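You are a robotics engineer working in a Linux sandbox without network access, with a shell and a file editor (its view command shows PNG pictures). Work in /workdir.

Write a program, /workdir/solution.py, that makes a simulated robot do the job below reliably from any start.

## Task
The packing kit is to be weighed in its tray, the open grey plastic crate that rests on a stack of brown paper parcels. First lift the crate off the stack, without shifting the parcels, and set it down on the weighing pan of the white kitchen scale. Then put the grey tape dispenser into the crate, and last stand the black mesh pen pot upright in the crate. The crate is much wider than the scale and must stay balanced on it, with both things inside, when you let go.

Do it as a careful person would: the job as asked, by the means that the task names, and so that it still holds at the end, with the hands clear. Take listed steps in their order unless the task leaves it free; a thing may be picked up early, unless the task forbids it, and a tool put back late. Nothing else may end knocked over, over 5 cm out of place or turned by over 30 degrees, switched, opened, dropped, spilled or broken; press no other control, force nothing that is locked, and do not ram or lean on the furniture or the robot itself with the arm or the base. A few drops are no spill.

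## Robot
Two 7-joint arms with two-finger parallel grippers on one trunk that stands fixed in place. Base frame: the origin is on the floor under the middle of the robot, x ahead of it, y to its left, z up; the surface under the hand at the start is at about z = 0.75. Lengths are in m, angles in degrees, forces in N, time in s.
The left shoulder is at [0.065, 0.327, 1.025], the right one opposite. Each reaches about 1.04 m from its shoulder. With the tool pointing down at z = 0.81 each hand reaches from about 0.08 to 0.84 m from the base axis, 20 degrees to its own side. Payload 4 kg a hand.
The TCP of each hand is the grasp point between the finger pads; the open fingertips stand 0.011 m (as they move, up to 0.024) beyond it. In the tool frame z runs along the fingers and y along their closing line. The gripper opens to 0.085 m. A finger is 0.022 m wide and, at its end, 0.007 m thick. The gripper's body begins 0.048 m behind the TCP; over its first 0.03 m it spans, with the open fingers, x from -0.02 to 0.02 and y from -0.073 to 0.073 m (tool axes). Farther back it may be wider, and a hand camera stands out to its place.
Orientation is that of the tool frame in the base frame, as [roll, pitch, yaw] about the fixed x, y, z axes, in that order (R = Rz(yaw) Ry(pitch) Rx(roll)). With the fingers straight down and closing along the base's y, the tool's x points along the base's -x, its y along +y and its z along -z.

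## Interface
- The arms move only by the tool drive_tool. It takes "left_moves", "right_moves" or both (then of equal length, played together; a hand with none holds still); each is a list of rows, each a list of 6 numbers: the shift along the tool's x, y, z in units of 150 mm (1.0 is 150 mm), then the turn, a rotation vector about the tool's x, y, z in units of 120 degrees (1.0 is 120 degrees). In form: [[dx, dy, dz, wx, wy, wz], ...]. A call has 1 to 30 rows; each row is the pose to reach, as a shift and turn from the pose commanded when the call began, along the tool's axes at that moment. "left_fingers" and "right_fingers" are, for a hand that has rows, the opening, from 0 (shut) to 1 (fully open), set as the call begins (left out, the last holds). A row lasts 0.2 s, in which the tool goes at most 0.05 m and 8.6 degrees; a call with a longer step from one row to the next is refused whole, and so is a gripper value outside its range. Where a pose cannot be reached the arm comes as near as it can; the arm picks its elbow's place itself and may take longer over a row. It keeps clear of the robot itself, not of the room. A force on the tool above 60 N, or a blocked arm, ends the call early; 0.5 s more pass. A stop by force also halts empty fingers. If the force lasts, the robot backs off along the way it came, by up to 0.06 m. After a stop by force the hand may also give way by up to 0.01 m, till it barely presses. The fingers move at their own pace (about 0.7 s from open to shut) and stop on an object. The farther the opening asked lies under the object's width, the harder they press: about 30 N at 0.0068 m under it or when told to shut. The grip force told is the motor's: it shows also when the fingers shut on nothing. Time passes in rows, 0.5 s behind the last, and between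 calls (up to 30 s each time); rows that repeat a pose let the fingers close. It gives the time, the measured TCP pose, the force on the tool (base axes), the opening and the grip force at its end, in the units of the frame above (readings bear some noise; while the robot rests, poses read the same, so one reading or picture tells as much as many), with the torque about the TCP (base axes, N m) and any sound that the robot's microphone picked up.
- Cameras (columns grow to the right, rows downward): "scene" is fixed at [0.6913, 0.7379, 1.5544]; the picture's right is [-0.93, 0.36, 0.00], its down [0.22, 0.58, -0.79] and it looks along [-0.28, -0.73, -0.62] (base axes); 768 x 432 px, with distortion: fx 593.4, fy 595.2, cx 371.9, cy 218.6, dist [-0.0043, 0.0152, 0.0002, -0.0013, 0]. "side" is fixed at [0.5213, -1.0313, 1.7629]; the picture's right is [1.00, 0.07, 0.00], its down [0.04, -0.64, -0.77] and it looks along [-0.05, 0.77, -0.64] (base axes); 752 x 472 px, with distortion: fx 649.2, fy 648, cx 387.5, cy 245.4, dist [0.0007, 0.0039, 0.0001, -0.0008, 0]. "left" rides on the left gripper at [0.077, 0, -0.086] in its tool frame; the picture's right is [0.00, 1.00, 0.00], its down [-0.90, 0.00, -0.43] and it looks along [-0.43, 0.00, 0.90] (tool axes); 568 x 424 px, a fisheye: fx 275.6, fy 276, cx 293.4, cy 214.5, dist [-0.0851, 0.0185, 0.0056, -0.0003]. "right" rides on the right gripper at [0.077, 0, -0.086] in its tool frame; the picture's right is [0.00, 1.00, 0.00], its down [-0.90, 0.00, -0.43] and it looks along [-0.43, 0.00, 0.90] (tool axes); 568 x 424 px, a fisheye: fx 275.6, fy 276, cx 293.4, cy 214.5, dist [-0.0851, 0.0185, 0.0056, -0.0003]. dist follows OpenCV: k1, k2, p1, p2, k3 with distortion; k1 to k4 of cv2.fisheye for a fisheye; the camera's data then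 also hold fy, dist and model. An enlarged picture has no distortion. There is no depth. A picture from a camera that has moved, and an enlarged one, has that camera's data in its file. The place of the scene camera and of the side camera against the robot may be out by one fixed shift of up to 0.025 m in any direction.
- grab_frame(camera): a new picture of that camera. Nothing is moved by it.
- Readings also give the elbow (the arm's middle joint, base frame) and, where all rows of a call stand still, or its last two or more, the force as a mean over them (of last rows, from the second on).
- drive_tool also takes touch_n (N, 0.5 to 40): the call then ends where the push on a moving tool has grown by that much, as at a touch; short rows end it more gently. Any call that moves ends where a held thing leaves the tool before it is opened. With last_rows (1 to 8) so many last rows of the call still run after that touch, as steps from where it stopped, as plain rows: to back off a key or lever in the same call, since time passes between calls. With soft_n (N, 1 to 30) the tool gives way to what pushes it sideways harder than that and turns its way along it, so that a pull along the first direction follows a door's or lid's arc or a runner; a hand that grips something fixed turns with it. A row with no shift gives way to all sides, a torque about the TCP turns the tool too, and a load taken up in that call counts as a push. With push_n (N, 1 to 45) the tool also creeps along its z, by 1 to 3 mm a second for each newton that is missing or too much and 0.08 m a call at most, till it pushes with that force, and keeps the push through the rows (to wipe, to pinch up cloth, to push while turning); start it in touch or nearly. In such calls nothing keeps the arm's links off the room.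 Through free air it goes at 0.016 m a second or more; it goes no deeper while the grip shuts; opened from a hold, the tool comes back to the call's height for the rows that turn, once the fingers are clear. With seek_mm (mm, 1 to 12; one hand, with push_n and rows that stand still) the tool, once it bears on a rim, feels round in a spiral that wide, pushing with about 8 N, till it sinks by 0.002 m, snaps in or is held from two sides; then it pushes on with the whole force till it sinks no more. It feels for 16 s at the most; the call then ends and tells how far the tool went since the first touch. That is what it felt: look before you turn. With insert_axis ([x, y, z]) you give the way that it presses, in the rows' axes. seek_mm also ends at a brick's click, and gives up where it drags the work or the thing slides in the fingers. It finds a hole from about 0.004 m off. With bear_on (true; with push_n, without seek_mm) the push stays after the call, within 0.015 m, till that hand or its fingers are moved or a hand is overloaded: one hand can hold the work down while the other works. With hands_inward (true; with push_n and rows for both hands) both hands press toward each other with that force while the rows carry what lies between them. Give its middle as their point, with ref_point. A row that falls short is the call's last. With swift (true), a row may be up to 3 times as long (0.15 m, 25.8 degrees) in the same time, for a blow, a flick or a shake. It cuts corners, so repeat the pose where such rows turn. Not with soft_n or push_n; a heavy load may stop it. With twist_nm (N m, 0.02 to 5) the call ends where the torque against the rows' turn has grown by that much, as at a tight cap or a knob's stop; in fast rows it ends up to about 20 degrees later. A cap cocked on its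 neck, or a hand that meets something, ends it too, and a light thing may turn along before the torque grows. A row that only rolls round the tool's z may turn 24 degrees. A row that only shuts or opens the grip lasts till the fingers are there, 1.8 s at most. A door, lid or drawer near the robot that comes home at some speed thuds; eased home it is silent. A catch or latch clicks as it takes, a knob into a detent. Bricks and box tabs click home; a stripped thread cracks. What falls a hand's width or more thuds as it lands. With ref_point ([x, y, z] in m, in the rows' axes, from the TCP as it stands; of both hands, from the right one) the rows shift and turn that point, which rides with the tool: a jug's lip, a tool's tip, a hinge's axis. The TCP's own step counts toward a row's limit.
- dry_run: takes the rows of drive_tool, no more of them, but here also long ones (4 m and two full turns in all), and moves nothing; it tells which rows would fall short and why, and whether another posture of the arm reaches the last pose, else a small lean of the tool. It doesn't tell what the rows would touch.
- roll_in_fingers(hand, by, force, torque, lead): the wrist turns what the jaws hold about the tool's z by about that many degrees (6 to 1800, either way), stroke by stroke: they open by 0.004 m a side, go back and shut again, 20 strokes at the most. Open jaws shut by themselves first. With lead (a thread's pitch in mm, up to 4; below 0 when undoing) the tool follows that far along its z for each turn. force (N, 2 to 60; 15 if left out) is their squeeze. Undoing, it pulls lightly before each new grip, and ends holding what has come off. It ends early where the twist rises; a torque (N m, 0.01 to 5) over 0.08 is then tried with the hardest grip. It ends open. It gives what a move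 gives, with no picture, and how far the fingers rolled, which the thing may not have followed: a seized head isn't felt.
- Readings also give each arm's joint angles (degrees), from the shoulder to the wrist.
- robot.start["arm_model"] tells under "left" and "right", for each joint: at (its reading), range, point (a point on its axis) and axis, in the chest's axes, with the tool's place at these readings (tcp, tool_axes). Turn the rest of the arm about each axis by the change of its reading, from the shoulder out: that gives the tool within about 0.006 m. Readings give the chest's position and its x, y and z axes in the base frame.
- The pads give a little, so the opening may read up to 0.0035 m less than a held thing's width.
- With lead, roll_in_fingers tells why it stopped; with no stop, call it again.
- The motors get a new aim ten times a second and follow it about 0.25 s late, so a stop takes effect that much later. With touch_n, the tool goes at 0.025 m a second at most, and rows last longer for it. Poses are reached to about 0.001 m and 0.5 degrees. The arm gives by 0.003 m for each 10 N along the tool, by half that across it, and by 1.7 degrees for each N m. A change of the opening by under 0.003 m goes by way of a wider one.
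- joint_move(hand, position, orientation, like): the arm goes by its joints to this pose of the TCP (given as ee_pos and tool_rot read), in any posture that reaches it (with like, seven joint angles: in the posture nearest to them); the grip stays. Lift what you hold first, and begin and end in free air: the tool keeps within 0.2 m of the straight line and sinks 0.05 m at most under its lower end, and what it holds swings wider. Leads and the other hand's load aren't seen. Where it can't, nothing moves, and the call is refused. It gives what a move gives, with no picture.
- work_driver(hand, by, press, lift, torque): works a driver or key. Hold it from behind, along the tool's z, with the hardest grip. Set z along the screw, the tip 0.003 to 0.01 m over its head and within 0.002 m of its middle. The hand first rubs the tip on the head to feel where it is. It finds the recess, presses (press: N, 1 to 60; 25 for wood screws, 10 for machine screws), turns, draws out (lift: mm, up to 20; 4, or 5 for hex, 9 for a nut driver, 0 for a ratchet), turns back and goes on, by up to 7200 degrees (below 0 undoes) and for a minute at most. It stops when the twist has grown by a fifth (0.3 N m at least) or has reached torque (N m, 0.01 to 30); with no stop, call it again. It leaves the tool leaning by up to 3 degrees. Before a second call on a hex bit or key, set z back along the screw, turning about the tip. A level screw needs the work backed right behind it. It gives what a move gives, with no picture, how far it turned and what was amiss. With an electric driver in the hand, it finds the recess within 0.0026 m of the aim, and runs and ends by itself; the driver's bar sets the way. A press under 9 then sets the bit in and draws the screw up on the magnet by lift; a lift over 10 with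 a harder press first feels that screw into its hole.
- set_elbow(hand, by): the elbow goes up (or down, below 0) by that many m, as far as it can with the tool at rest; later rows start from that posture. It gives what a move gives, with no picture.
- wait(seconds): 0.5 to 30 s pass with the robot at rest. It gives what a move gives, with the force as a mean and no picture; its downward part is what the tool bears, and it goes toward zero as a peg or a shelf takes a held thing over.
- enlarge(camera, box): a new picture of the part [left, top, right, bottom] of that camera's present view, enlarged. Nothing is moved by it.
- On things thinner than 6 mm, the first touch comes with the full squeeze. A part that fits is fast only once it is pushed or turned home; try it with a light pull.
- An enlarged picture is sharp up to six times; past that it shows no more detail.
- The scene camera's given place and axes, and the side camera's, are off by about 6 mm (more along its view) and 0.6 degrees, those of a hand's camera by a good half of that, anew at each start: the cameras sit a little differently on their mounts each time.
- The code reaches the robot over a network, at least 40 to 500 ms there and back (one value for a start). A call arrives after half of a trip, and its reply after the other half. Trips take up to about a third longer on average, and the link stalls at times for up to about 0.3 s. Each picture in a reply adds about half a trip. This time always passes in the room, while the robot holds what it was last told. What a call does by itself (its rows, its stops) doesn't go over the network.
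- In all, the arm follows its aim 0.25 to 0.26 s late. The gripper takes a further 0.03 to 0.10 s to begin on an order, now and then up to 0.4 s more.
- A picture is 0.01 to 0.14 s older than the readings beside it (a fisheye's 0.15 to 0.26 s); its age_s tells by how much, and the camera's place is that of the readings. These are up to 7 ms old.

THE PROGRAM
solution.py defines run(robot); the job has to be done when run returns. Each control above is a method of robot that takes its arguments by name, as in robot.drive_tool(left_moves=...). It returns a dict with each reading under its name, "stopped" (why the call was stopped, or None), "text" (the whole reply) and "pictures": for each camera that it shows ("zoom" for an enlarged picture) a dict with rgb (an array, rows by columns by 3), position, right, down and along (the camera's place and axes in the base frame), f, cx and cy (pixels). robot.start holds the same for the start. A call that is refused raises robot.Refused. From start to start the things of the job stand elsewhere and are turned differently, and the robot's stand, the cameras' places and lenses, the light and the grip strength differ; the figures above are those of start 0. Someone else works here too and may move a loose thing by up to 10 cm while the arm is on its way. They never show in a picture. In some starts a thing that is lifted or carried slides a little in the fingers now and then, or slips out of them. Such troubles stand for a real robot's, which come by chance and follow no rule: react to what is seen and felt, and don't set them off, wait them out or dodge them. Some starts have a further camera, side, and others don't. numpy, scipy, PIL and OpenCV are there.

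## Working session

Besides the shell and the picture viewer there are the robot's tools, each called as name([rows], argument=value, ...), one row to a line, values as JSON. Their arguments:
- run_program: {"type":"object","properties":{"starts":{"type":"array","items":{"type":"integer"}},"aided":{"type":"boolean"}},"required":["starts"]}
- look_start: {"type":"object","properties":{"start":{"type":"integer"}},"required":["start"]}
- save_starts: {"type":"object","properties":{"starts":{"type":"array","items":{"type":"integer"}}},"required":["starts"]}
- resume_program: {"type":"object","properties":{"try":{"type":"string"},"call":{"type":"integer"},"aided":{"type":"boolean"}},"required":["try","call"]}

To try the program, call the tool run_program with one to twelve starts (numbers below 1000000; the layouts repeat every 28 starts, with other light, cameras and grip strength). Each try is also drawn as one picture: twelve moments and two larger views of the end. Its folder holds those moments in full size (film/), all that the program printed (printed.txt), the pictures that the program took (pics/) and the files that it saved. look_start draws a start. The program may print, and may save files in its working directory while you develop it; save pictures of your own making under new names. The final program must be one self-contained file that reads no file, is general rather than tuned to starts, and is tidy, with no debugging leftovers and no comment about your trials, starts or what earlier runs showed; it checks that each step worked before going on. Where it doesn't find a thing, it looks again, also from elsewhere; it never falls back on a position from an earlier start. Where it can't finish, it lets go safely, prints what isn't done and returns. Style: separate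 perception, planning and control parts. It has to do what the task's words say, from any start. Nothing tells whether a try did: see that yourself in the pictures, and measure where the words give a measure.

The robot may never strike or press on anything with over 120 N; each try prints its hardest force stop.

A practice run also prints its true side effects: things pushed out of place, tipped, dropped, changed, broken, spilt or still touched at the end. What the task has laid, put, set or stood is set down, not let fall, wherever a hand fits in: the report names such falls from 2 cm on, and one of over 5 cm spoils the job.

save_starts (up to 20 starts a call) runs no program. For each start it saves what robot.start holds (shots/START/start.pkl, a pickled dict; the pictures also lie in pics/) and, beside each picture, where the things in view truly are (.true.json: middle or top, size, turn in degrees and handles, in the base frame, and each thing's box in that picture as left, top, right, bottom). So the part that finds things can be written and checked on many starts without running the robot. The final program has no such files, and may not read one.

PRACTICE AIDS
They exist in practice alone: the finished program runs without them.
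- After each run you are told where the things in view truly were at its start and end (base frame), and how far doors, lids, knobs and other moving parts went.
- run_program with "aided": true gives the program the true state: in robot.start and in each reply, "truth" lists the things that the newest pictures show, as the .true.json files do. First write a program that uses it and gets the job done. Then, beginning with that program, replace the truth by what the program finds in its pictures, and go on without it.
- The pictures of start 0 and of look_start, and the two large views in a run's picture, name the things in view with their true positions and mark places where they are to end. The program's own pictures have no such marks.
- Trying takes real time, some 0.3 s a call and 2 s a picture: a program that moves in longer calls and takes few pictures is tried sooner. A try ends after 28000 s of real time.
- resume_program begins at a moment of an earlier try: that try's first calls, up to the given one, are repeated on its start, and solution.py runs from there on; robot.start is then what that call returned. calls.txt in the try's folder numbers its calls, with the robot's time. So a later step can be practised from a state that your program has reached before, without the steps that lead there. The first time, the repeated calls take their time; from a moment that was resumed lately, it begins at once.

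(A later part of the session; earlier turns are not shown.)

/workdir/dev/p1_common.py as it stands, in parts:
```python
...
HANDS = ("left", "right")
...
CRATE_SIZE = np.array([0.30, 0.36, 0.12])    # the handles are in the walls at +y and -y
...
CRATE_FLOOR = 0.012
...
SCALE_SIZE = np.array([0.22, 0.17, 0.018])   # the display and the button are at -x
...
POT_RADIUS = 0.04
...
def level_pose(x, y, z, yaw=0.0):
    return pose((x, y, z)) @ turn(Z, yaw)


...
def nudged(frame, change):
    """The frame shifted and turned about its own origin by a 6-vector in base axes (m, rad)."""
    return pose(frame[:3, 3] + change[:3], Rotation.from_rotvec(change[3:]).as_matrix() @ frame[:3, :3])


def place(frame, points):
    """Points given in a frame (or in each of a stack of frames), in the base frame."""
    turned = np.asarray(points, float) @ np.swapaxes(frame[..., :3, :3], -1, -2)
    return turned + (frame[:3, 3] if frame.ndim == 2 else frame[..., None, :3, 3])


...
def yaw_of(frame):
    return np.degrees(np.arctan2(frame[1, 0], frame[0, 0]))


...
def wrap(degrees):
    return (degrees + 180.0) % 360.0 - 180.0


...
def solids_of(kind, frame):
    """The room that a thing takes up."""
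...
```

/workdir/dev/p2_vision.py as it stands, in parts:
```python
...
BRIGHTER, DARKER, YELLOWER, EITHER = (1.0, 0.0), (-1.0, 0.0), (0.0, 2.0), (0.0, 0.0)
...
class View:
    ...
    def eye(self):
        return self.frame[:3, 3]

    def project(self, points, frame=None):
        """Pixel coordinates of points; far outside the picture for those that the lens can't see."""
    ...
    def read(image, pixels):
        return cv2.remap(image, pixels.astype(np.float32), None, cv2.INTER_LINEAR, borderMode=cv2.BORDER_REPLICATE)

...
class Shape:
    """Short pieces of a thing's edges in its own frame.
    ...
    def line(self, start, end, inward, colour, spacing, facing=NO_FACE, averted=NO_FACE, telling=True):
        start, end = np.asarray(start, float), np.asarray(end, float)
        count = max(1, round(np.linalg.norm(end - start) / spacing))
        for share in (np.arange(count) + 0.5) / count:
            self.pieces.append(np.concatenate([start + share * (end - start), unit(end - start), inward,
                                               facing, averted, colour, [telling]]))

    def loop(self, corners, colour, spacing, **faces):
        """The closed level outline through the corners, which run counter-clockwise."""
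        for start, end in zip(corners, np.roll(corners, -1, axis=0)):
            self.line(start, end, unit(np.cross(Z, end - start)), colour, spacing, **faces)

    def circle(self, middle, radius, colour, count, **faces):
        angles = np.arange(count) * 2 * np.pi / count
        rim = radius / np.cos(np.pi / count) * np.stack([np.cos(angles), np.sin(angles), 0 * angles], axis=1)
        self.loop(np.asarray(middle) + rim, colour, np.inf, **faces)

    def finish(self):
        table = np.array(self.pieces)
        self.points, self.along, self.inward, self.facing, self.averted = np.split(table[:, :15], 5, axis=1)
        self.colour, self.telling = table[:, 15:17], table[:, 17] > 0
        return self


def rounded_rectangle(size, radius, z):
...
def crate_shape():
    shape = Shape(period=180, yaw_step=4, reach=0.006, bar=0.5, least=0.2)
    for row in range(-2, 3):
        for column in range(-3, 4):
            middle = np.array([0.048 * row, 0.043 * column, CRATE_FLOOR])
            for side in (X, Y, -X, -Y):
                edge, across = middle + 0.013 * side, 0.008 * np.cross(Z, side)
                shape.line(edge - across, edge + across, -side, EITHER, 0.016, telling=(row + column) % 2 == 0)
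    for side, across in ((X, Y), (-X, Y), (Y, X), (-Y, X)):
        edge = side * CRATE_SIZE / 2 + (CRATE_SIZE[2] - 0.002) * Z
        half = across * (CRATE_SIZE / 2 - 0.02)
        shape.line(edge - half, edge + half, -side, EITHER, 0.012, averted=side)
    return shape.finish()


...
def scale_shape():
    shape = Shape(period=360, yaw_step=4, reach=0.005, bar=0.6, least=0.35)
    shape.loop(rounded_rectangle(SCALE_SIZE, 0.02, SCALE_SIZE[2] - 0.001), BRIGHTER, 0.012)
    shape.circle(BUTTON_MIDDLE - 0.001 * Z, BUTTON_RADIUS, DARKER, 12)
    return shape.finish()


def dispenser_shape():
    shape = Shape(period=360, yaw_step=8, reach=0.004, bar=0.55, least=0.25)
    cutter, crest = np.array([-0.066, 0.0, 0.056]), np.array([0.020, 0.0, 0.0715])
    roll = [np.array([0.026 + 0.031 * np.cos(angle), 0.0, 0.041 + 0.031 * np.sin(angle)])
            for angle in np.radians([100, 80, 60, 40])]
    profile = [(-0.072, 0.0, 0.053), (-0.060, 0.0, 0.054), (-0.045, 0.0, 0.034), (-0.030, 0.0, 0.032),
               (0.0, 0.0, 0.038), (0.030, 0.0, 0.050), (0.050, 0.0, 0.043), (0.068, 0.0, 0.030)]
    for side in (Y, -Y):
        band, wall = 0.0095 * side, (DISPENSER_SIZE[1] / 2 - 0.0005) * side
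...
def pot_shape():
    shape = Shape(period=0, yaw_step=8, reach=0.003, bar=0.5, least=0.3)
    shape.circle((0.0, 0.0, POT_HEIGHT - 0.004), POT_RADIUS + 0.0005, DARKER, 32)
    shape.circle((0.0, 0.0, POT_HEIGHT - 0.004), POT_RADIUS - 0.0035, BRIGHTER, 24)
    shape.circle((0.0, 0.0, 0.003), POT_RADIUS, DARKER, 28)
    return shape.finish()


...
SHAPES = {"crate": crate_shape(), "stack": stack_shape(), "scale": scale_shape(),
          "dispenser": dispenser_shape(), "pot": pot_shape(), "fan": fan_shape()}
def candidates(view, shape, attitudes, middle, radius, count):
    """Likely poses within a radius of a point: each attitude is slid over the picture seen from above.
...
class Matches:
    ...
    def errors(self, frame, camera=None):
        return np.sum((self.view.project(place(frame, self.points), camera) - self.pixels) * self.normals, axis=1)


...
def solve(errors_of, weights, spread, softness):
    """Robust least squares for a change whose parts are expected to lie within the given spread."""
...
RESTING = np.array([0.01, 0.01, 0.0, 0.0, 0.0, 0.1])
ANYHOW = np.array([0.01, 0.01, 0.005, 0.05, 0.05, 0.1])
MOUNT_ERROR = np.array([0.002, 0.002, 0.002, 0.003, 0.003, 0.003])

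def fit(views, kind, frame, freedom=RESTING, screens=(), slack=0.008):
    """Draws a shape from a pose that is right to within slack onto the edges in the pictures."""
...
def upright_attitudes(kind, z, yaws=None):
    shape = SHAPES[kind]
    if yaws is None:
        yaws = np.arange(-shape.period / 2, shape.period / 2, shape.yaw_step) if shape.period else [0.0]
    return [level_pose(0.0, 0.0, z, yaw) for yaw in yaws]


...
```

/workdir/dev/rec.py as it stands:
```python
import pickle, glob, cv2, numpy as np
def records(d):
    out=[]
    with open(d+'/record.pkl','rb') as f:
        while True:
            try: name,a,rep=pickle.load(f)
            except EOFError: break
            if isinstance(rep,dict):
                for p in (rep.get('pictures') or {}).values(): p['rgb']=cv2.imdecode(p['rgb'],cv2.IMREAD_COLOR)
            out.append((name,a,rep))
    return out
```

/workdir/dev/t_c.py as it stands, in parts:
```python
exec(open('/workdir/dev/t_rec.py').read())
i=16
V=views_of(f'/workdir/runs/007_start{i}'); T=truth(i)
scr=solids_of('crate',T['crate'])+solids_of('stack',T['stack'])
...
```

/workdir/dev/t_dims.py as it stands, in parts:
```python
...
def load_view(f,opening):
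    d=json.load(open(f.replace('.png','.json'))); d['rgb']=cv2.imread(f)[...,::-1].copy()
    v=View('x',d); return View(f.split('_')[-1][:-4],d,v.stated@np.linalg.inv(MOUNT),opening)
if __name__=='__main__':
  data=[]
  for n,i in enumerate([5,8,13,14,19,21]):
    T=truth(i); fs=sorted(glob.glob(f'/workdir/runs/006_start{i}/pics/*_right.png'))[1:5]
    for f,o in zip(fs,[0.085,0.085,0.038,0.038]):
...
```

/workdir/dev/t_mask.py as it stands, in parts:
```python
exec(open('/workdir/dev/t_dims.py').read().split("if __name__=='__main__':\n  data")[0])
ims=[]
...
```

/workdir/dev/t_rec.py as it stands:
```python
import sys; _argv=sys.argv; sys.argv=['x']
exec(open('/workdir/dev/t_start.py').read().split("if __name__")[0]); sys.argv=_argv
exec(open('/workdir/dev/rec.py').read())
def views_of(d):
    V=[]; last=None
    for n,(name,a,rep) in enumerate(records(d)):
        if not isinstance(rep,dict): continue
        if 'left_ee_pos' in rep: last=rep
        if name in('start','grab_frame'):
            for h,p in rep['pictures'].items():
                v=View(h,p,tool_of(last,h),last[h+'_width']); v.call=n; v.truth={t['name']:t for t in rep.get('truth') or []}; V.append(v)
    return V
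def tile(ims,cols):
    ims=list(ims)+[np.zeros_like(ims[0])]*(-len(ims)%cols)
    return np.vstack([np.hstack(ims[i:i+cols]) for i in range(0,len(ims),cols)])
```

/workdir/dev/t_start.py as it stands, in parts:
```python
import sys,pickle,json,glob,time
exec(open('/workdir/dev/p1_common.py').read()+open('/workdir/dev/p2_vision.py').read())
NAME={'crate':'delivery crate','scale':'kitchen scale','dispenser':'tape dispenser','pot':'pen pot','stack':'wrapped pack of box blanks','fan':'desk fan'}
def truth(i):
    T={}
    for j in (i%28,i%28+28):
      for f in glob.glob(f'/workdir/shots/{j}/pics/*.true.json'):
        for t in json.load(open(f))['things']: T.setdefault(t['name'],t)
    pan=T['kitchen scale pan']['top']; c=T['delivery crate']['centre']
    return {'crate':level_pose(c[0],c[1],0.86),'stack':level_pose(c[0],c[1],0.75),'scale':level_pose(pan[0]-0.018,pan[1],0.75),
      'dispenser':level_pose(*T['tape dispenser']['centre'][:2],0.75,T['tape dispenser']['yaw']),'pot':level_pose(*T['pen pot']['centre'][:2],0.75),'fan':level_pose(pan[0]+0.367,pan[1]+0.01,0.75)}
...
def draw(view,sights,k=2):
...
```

View /workdir/dev/s1.png

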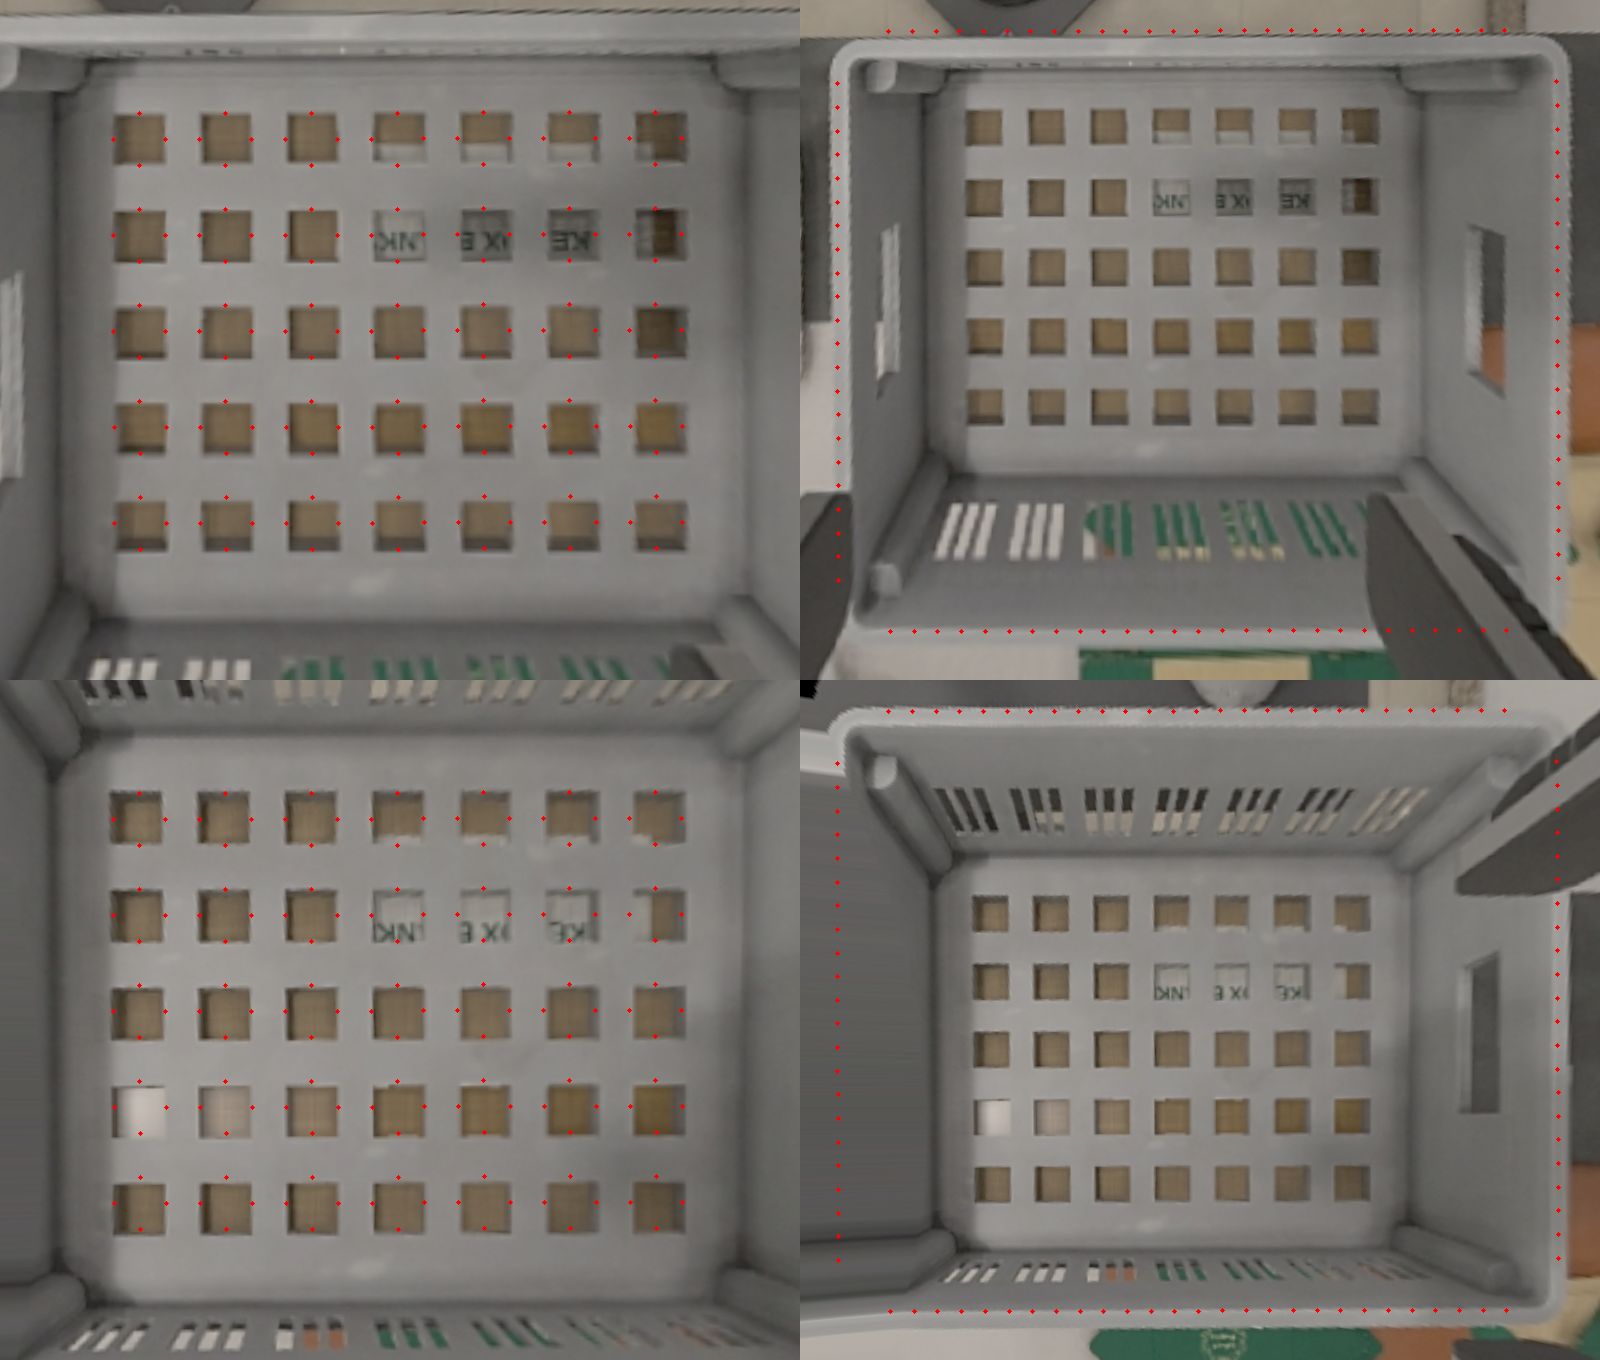

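```bash
cd /workdir && cat > dev/t_d.py <<'EOF'
exec(open('/workdir/dev/t_rec.py').read())
from scipy.optimize import least_squares
from scipy.spatial import cKDTree
NAMES='hz px py hx hy ox oy rx ry rz sx sy sz bx by br pr pz qr fr fz'.split()
P0=np.array([0.012,0.0485,0.0433,0.013,0.013,-0.003,0,0.153,0.184,0.118,0.11,0.085,0.017,-0.086,-0.055,0.009,0.0405,0.094,0.0365,0.04,0.003])
def build(p):
    d=dict(zip(NAMES,p)); out={}
    s=Shape(180,4,0.006,0.4,0.15)
    for row in range(-2,3):
        for col in range(-3,4):
            mid=np.array([d['px']*row+d['ox'],d['py']*col+d['oy'],d['hz']])
            for side in (X,Y,-X,-Y):
                e,a=mid+side*[d['hx'],d['hy'],0],0.008*np.cross(Z,side); s.line(e-a,e+a,-side,EITHER,0.016)
    for side,ac in ((X,Y),(-X,Y),(Y,X),(-Y,X)):
        e=side*[d['rx'],d['ry'],0]+d['rz']*Z; h=ac*(CRATE_SIZE/2-0.02); s.line(e-h,e+h,-side,EITHER,0.012,averted=side)
    out['crate']=s.finish()
    s=Shape(360,4,0.005,0.6,0.3); b=rounded_rectangle(SCALE_SIZE,0.02,0); s.loop(b,BRIGHTER,0.012); s.circle((d['bx'],d['by'],0.02),d['br'],DARKER,12); s.finish()
    o=s.points[:,2]<0.01; s.points[o]=s.points[o]*[d['sx']/0.11,d['sy']/0.085,0]+d['sz']*Z; out['scale']=s
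    s=Shape(0,8,0.003,0.5,0.3); s.circle((0,0,d['pz']),d['pr'],DARKER,32); s.circle((0,0,d['pz']),d['qr'],BRIGHTER,24); s.circle((0,0,d['fz']),d['fr'],DARKER,28); out['pot']=s.finish()
    return out
runs=[(views_of(f'/workdir/runs/007_start{i}'),truth(i)) for i in (0,1,16,11)]
p=np.r_[np.zeros(12*len(runs)),P0]
for it in range(3):
    SHAPES.update(build(p[-len(P0):])); data=[]
    for n,(V,T) in enumerate(runs):
        scr=solids_of('crate',T['crate'])+solids_of('stack',T['stack'])
        for v in V:
            j=12*n+6*HANDS.index(v.hand); v.frame=v.stated@nudged(np.eye(4),p[j:j+6])
            for k in ('scale','crate','pot'):
                cs=candidates(v,SHAPES[k],upright_attitudes(k,T[k][2,3],[0]),T[k][:3,3],0.015,1) if it==0 else [T[k]]
                if cs:
                    s=fit([v],k,cs[0],ANYHOW if it==0 else RESTING*0.1,screens=[] if k=='crate' else scr,slack=0.008 if it==0 else 0.004)
                    if s.convincing: m=s.matches[0]; data.append((j,k,T[k],m,cKDTree(SHAPES[k].points).query(m.points)[1],s.score))
    def res(q):
        sh=build(q[-len(P0):]) if not np.array_equal(q[-len(P0):],cache[0]) else cache[1]; cache[:]=[q[-len(P0):].copy(),sh]
        out=[q[:-len(P0)]/np.tile([.003]*3+[.005]*3,2*len(runs)),(q[-len(P0):]-P0)/0.003]
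        for j,k,Tk,m,idx,_ in data:
            out.append(np.sum((m.view.project(place(Tk,sh[k].points[idx]),m.view.stated@nudged(np.eye(4),q[j:j+6]))-m.pixels)*m.normals,1)*m.weights)
        return np.concatenate(out)
    cache=[None,None]
    r=least_squares(res,p,loss='soft_l1',f_scale=0.5,x_scale=0.003,max_nfev=12); p=r.x
    print(dict(zip(NAMES,np.round(p[-len(P0):],4).tolist())),np.median(np.abs(r.fun)).round(2),{k:np.round(np.mean([d[5] for d in data if d[1]==k]),2) for k in ('scale','crate','pot')})
print(np.round(p[:-len(P0)].reshape(-1,6)*[1000,1000,1000,57.3,57.3,57.3],2))
EOF
time python3 dev/t_d.py
```

```text
{'hz': 0.0119, 'px': 0.0481, 'py': 0.0428, 'hx': 0.0125, 'hy': 0.0122, 'ox': -0.0031, 'oy': 0.0002, 'rx': 0.1502, 'ry': 0.1803, 'rz': 0.1201, 'sx': 0.1103, 'sy': 0.0857, 'sz': 0.0159, 'bx': -0.0857, 'by': -0.0551, 'br': 0.0091, 'pr': 0.0426, 'pz': 0.0939, 'qr': 0.0356, 'fr': 0.0424, 'fz': 0.0058} 0.3 {'scale': np.float64(0.98), 'crate': np.float64(0.88), 'pot': np.float64(0.8)}
{'hz': 0.0117, 'px': 0.0481, 'py': 0.0428, 'hx': 0.0125, 'hy': 0.0122, 'ox': -0.0031, 'oy': 0.0002, 'rx': 0.1499, 'ry': 0.18, 'rz': 0.1203, 'sx': 0.1104, 'sy': 0.0857, 'sz': 0.0158, 'bx': -0.0857, 'by': -0.0551, 'br': 0.0091, 'pr': 0.0426, 'pz': 0.0938, 'qr': 0.0355, 'fr': 0.0423, 'fz': 0.0057} 0.3 {'scale': np.float64(0.98), 'crate': np.float64(0.92), 'pot': np.float64(0.83)}
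{'hz': 0.0117, 'px': 0.0481, 'py': 0.0428, 'hx': 0.0125, 'hy': 0.0122, 'ox': -0.0031, 'oy': 0.0003, 'rx': 0.1499, 'ry': 0.18, 'rz': 0.1203, 'sx': 0.1104, 'sy': 0.0857, 'sz': 0.0158, 'bx': -0.0857, 'by': -0.0551, 'br': 0.0091, 'pr': 0.0426, 'pz': 0.0938, 'qr': 0.0355, 'fr': 0.0423, 'fz': 0.0057} 0.3 {'scale': np.float64(0.98), 'crate': np.float64(0.93), 'pot': np.float64(0.83)}
[[ 3.84  2.31 -6.15 -0.1  -0.05 -0.01]
 [ 5.27  4.78 -2.75 -0.14 -0.33 -0.12]
 [ 4.03  1.38 -5.69 -0.01 -0.16  0.19]
 [ 6.2   1.83 -3.16 -0.51 -0.22  0.06]
 [-0.98 -0.82  5.82 -0.27  0.23 -0.05]
 [ 0.24  2.88  1.61 -0.1  -0.08 -0.08]
 [ 0.16  2.49 -0.49  0.11  0.59 -0.22]
 [ 1.71 -0.28 -2.65 -0.45 -0.14 -0.2 ]]
real	0m37.921s
user	0m39.436s
sys	0m0.664s
```

```bash
cd /workdir && python3 - <<'EOF'
p='dev/p2_vision.py'; s=open(p).read()
def rep(a,b):
    global s
    assert a in s,a; s=s.replace(a,b)
rep("middle = np.array([0.048 * row, 0.043 * column, CRATE_FLOOR])","middle = np.array([0.048 * row - 0.003, 0.0428 * column, CRATE_FLOOR])")
rep("middle + 0.013 * side,","middle + 0.0124 * side,")
rep("(CRATE_SIZE[2] - 0.002) * Z","CRATE_SIZE[2] * Z")
rep("rounded_rectangle(SCALE_SIZE, 0.02, SCALE_SIZE[2] - 0.001)","rounded_rectangle(SCALE_SIZE + 0.001, 0.02, SCALE_SIZE[2] - 0.002)")
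rep("POT_HEIGHT - 0.004), POT_RADIUS + 0.0005,","POT_HEIGHT - 0.004), POT_RADIUS + 0.0026,")
rep("POT_RADIUS - 0.0035, BRIGHTER","POT_RADIUS - 0.0045, BRIGHTER")
rep("shape.circle((0.0, 0.0, 0.003), POT_RADIUS, DARKER, 28)","shape.circle((0.0, 0.0, 0.006), POT_RADIUS + 0.0023, DARKER, 28)")
rep("MOUNT_ERROR = np.array([0.002, 0.002, 0.002, 0.003, 0.003, 0.003])","MOUNT_ERROR = np.array([0.004, 0.004, 0.004, 0.005, 0.005, 0.005])")
open(p,'w').write(s)
EOF
cat > dev/t_e.py <<'EOF'
exec(open('/workdir/dev/t_dims.py').read().split("if __name__=='__main__':\n  data")[0])
import re
def old_run(i):
    d=f'/workdir/runs/006_start{i}'; L=[l for l in open(d+'/printed.txt') if not l.startswith('  !!')]
    fs=[f for f in sorted(glob.glob(d+'/pics/*.png')) if '/000_' not in f]; T=truth(i); out=[]
    for l,f in zip(L,fs):
        tag=re.match(r'[a-z ]+',l).group().strip(); w=float(l.split('] ')[1].split()[0]); T=dict(T)
        for n,(c,y,t) in eval(l[l.index(' [(') if ' [(' in l else -3:]):
            T[n]=level_pose(c[0],c[1],c[2]-{'crate':.06,'scale':.009,'dispenser':.036,'pot':.049}[n],y+(90 if n in('crate','scale') else 0))
        out.append((tag,load_view(f,w),T))
    # mount from the crate at known poses
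    ms=[]
    for tag,v,T in out:
        if tag in('start','high','hover','tape far'):
            for k in ('crate','scale'):
                if k=='scale' and tag=='tape far': continue
                cs=candidates(v,SHAPES[k],upright_attitudes(k,T[k][2,3],[yaw_of(T[k])]),T[k][:3,3],0.015,1)
                if cs:
                    s=fit([v],k,cs[0],ANYHOW)
                    if s.convincing: ms.append((T[k],s.matches[0]))
    c=solve(lambda c:np.concatenate([m.errors(F,m.view.stated@nudged(np.eye(4),c)) for F,m in ms]),np.concatenate([m.weights for _,m in ms]),MOUNT_ERROR,1.5)
    for tag,v,T in out:
        if v.hand=='right': v.frame=v.stated@nudged(np.eye(4),c)
    return out
if __name__=='__main__':
  ims=[]
  for i in (5,8,13,14,19,21):
    o=[]
    for tag,v,T in old_run(i):
        k='dispenser' if tag.startswith('tape') else 'pot' if tag.startswith('pot') else 'crate'
        if tag.split()[-1] in('lifted','over','set','mid') and k!='crate': continue
        s=fit([v],k,T[k],ANYHOW if k=='crate' else RESTING); d=(s.frame-T[k])[:3,3]*1000
        o.append(f"{tag.replace('tape','t').replace('pot','p')} {d[0]:.0f},{d[1]:.0f},{d[2]:.0f},{wrap(yaw_of(s.frame)-yaw_of(T[k])):.0f} {s.score:.2f}/{s.seen:.2f}")
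        if i==8 and tag in('tape high','tape hover','tape down','pot hover','pot down','tape released'): ims.append(draw(v,[s],1))
    print(i,' | '.join(o))
  cv2.imwrite('/workdir/dev/s1.png',np.vstack([np.hstack(ims[:3]),np.hstack(ims[3:6])]))
EOF
time python3 dev/t_e.py
```

```text
5 start -0,-2,1,-0 0.96/0.42 | high -0,0,-1,0 0.94/0.69 | hover 0,1,-1,0 0.95/0.69 | down 0,1,0,-0 0.95/0.57 | lifted 0,2,-1,-0 0.95/0.56 | mid 0,2,-0,-0 0.93/0.56 | over 0,2,-0,-0 0.89/0.53 | set -0,2,-0,-0 0.92/0.55 | released -0,1,-0,-0 0.88/0.76 | t far -0,-1,0,0 0.84/0.50 | t high -2,-1,0,1 0.65/0.46 | t hover -2,-2,0,1 0.67/0.48 | t down -1,-2,0,0 0.64/0.24 | t released -3,-1,0,1 0.60/0.43 | p high 4,-3,0,-0 0.69/0.69 | p hover 4,-3,0,0 0.52/0.47 | p down 5,-4,0,0 0.49/0.35 | p released 3,-4,0,0 0.61/0.61
8 start -0,-2,-0,0 0.95/0.42 | high 0,1,-0,-0 0.94/0.68 | hover 0,1,-1,-0 0.95/0.70 | down -1,0,-1,-0 0.96/0.57 | lifted 0,1,-1,0 0.96/0.57 | mid -1,1,-1,0 0.94/0.55 | over -1,1,-1,-0 0.90/0.53 | set -1,-0,-1,0 0.92/0.54 | released -1,1,-1,0 0.86/0.74 | t far -1,-0,0,1 0.75/0.45 | t high 3,3,0,1 0.73/0.52 | t hover 3,3,0,0 0.59/0.42 | t down 3,2,0,1 0.60/0.29 | t released -1,3,0,-1 0.62/0.44 | p high -2,-0,0,0 0.73/0.73 | p hover -1,-1,0,1 0.58/0.53 | p down -1,-2,0,-0 0.44/0.33 | p released -3,-1,0,0 0.56/0.56
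13 start -0,-1,0,0 0.93/0.52 | high 0,0,-1,0 0.93/0.83 | hover 0,1,0,0 0.93/0.68 | down -0,1,-0,0 0.95/0.57 | lifted -0,1,0,0 0.96/0.56 | mid 1,-0,-0,-0 0.92/0.55 | over 0,1,-0,0 0.89/0.53 | set -0,1,0,-0 0.91/0.53 | released 1,-0,-0,-0 0.86/0.75 | t far -1,-1,0,1 0.67/0.40 | t high -3,3,0,-1 0.67/0.48 | t hover -6,2,0,-5 0.31/0.14 | t down -2,2,0,0 0.58/0.33 | t released -3,3,0,-0 0.56/0.40 | p high -3,2,0,1 0.71/0.71 | p hover -3,3,0,1 0.57/0.53 | p down -1,3,0,-0 0.50/0.37 | p released -5,3,0,0 0.56/0.56
14 start -1,-8,2,1 0.81/0.22 | high 0,0,-0,0 0.93/0.83 | hover -0,0,0,-0 0.96/0.69 | down -0,-0,1,0 0.92/0.55 | lifted -0,0,0,-0 0.94/0.54 | mid 1,0,0,-0 0.93/0.55 | over -0,-1,-0,-0 0.89/0.52 | set -0,1,0,0 0.91/0.54 | released -0,0,0,0 0.87/0.74 | t far -1,-1,0,-0 0.82/0.51 | t high 2,-0,0,0 0.69/0.49 | t hover 2,-1,0,-0 0.73/0.52 | t down 2,-1,0,0 0.63/0.25 | t far 3,-1,0,-0 0.68/0.32 | t high 2,-1,0,0 0.71/0.51 | t hover 3,-1,0,-0 0.73/0.52 | t down 2,-1,0,0 0.65/0.26 | t released 1,-0,0,1 0.60/0.43 | p high -1,-0,0,0 0.68/0.68 | p hover -1,0,0,1 0.53/0.49 | p down -0,3,0,-1 0.53/0.40 | p released -3,-1,0,0 0.57/0.57
19 start -1,-1,1,-0 0.93/0.47 | high 0,-0,-1,0 0.94/0.75 | hover 0,1,-0,0 0.95/0.71 | down -0,1,0,0 0.96/0.58 | lifted -0,1,-0,0 0.95/0.57 | mid -0,1,-0,-0 0.93/0.57 | over 0,1,-0,0 0.90/0.55 | set 0,1,0,0 0.91/0.55 | released -0,1,0,0 0.87/0.76 | t far -3,-1,0,-0 0.75/0.36 | t high 2,3,0,1 0.69/0.49 | t hover 2,2,0,-0 0.69/0.50 | t down 2,3,0,0 0.58/0.28 | t released -1,2,0,1 0.59/0.42 | p high 3,-1,0,0 0.74/0.74 | p hover 2,-1,0,1 0.59/0.53 | p down 2,0,0,1 0.52/0.38 | p released 2,-2,0,0 0.57/0.57
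21 start -1,-2,2,0 0.96/0.54 | high 0,-0,-1,0 0.94/0.75 | hover -1,0,-0,0 0.94/0.69 | down -1,0,0,0 0.97/0.58 | lifted -1,-0,-0,-0 0.95/0.56 | mid -1,1,0,-0 0.92/0.54 | over -2,-0,1,0 0.91/0.54 | set -2,-0,0,-0 0.92/0.54 | released -1,-0,0,-0 0.87/0.75 | t far 0,0,0,0 0.68/0.30 | t high 4,1,0,0 0.70/0.50 | t hover 3,0,0,0 0.56/0.40 | t down 3,1,0,-0 0.62/0.34 | t far 2,-2,0,-0 0.93/0.21 | t high 4,2,0,1 0.65/0.47 | t hover 4,1,0,1 0.55/0.39 | t down 3,1,0,0 0.60/0.32 | t far 2,1,0,0 0.68/0.36 | t high 3,0,0,0 0.63/0.45 | t hover 3,1,0,0 0.58/0.41 | t down 3,1,0,0 0.58/0.31 | t released 3,1,0,-0 0.60/0.43 | p high 3,-3,0,0 0.73/0.73 | p hover 2,-3,0,0 0.52/0.47 | p down 2,-3,0,-0 0.46/0.34 | p released 1,-3,0,0 0.55/0.55
real	0m16.982s
user	0m15.990s
sys	0m0.930s
```

View /workdir/dev/s1.png

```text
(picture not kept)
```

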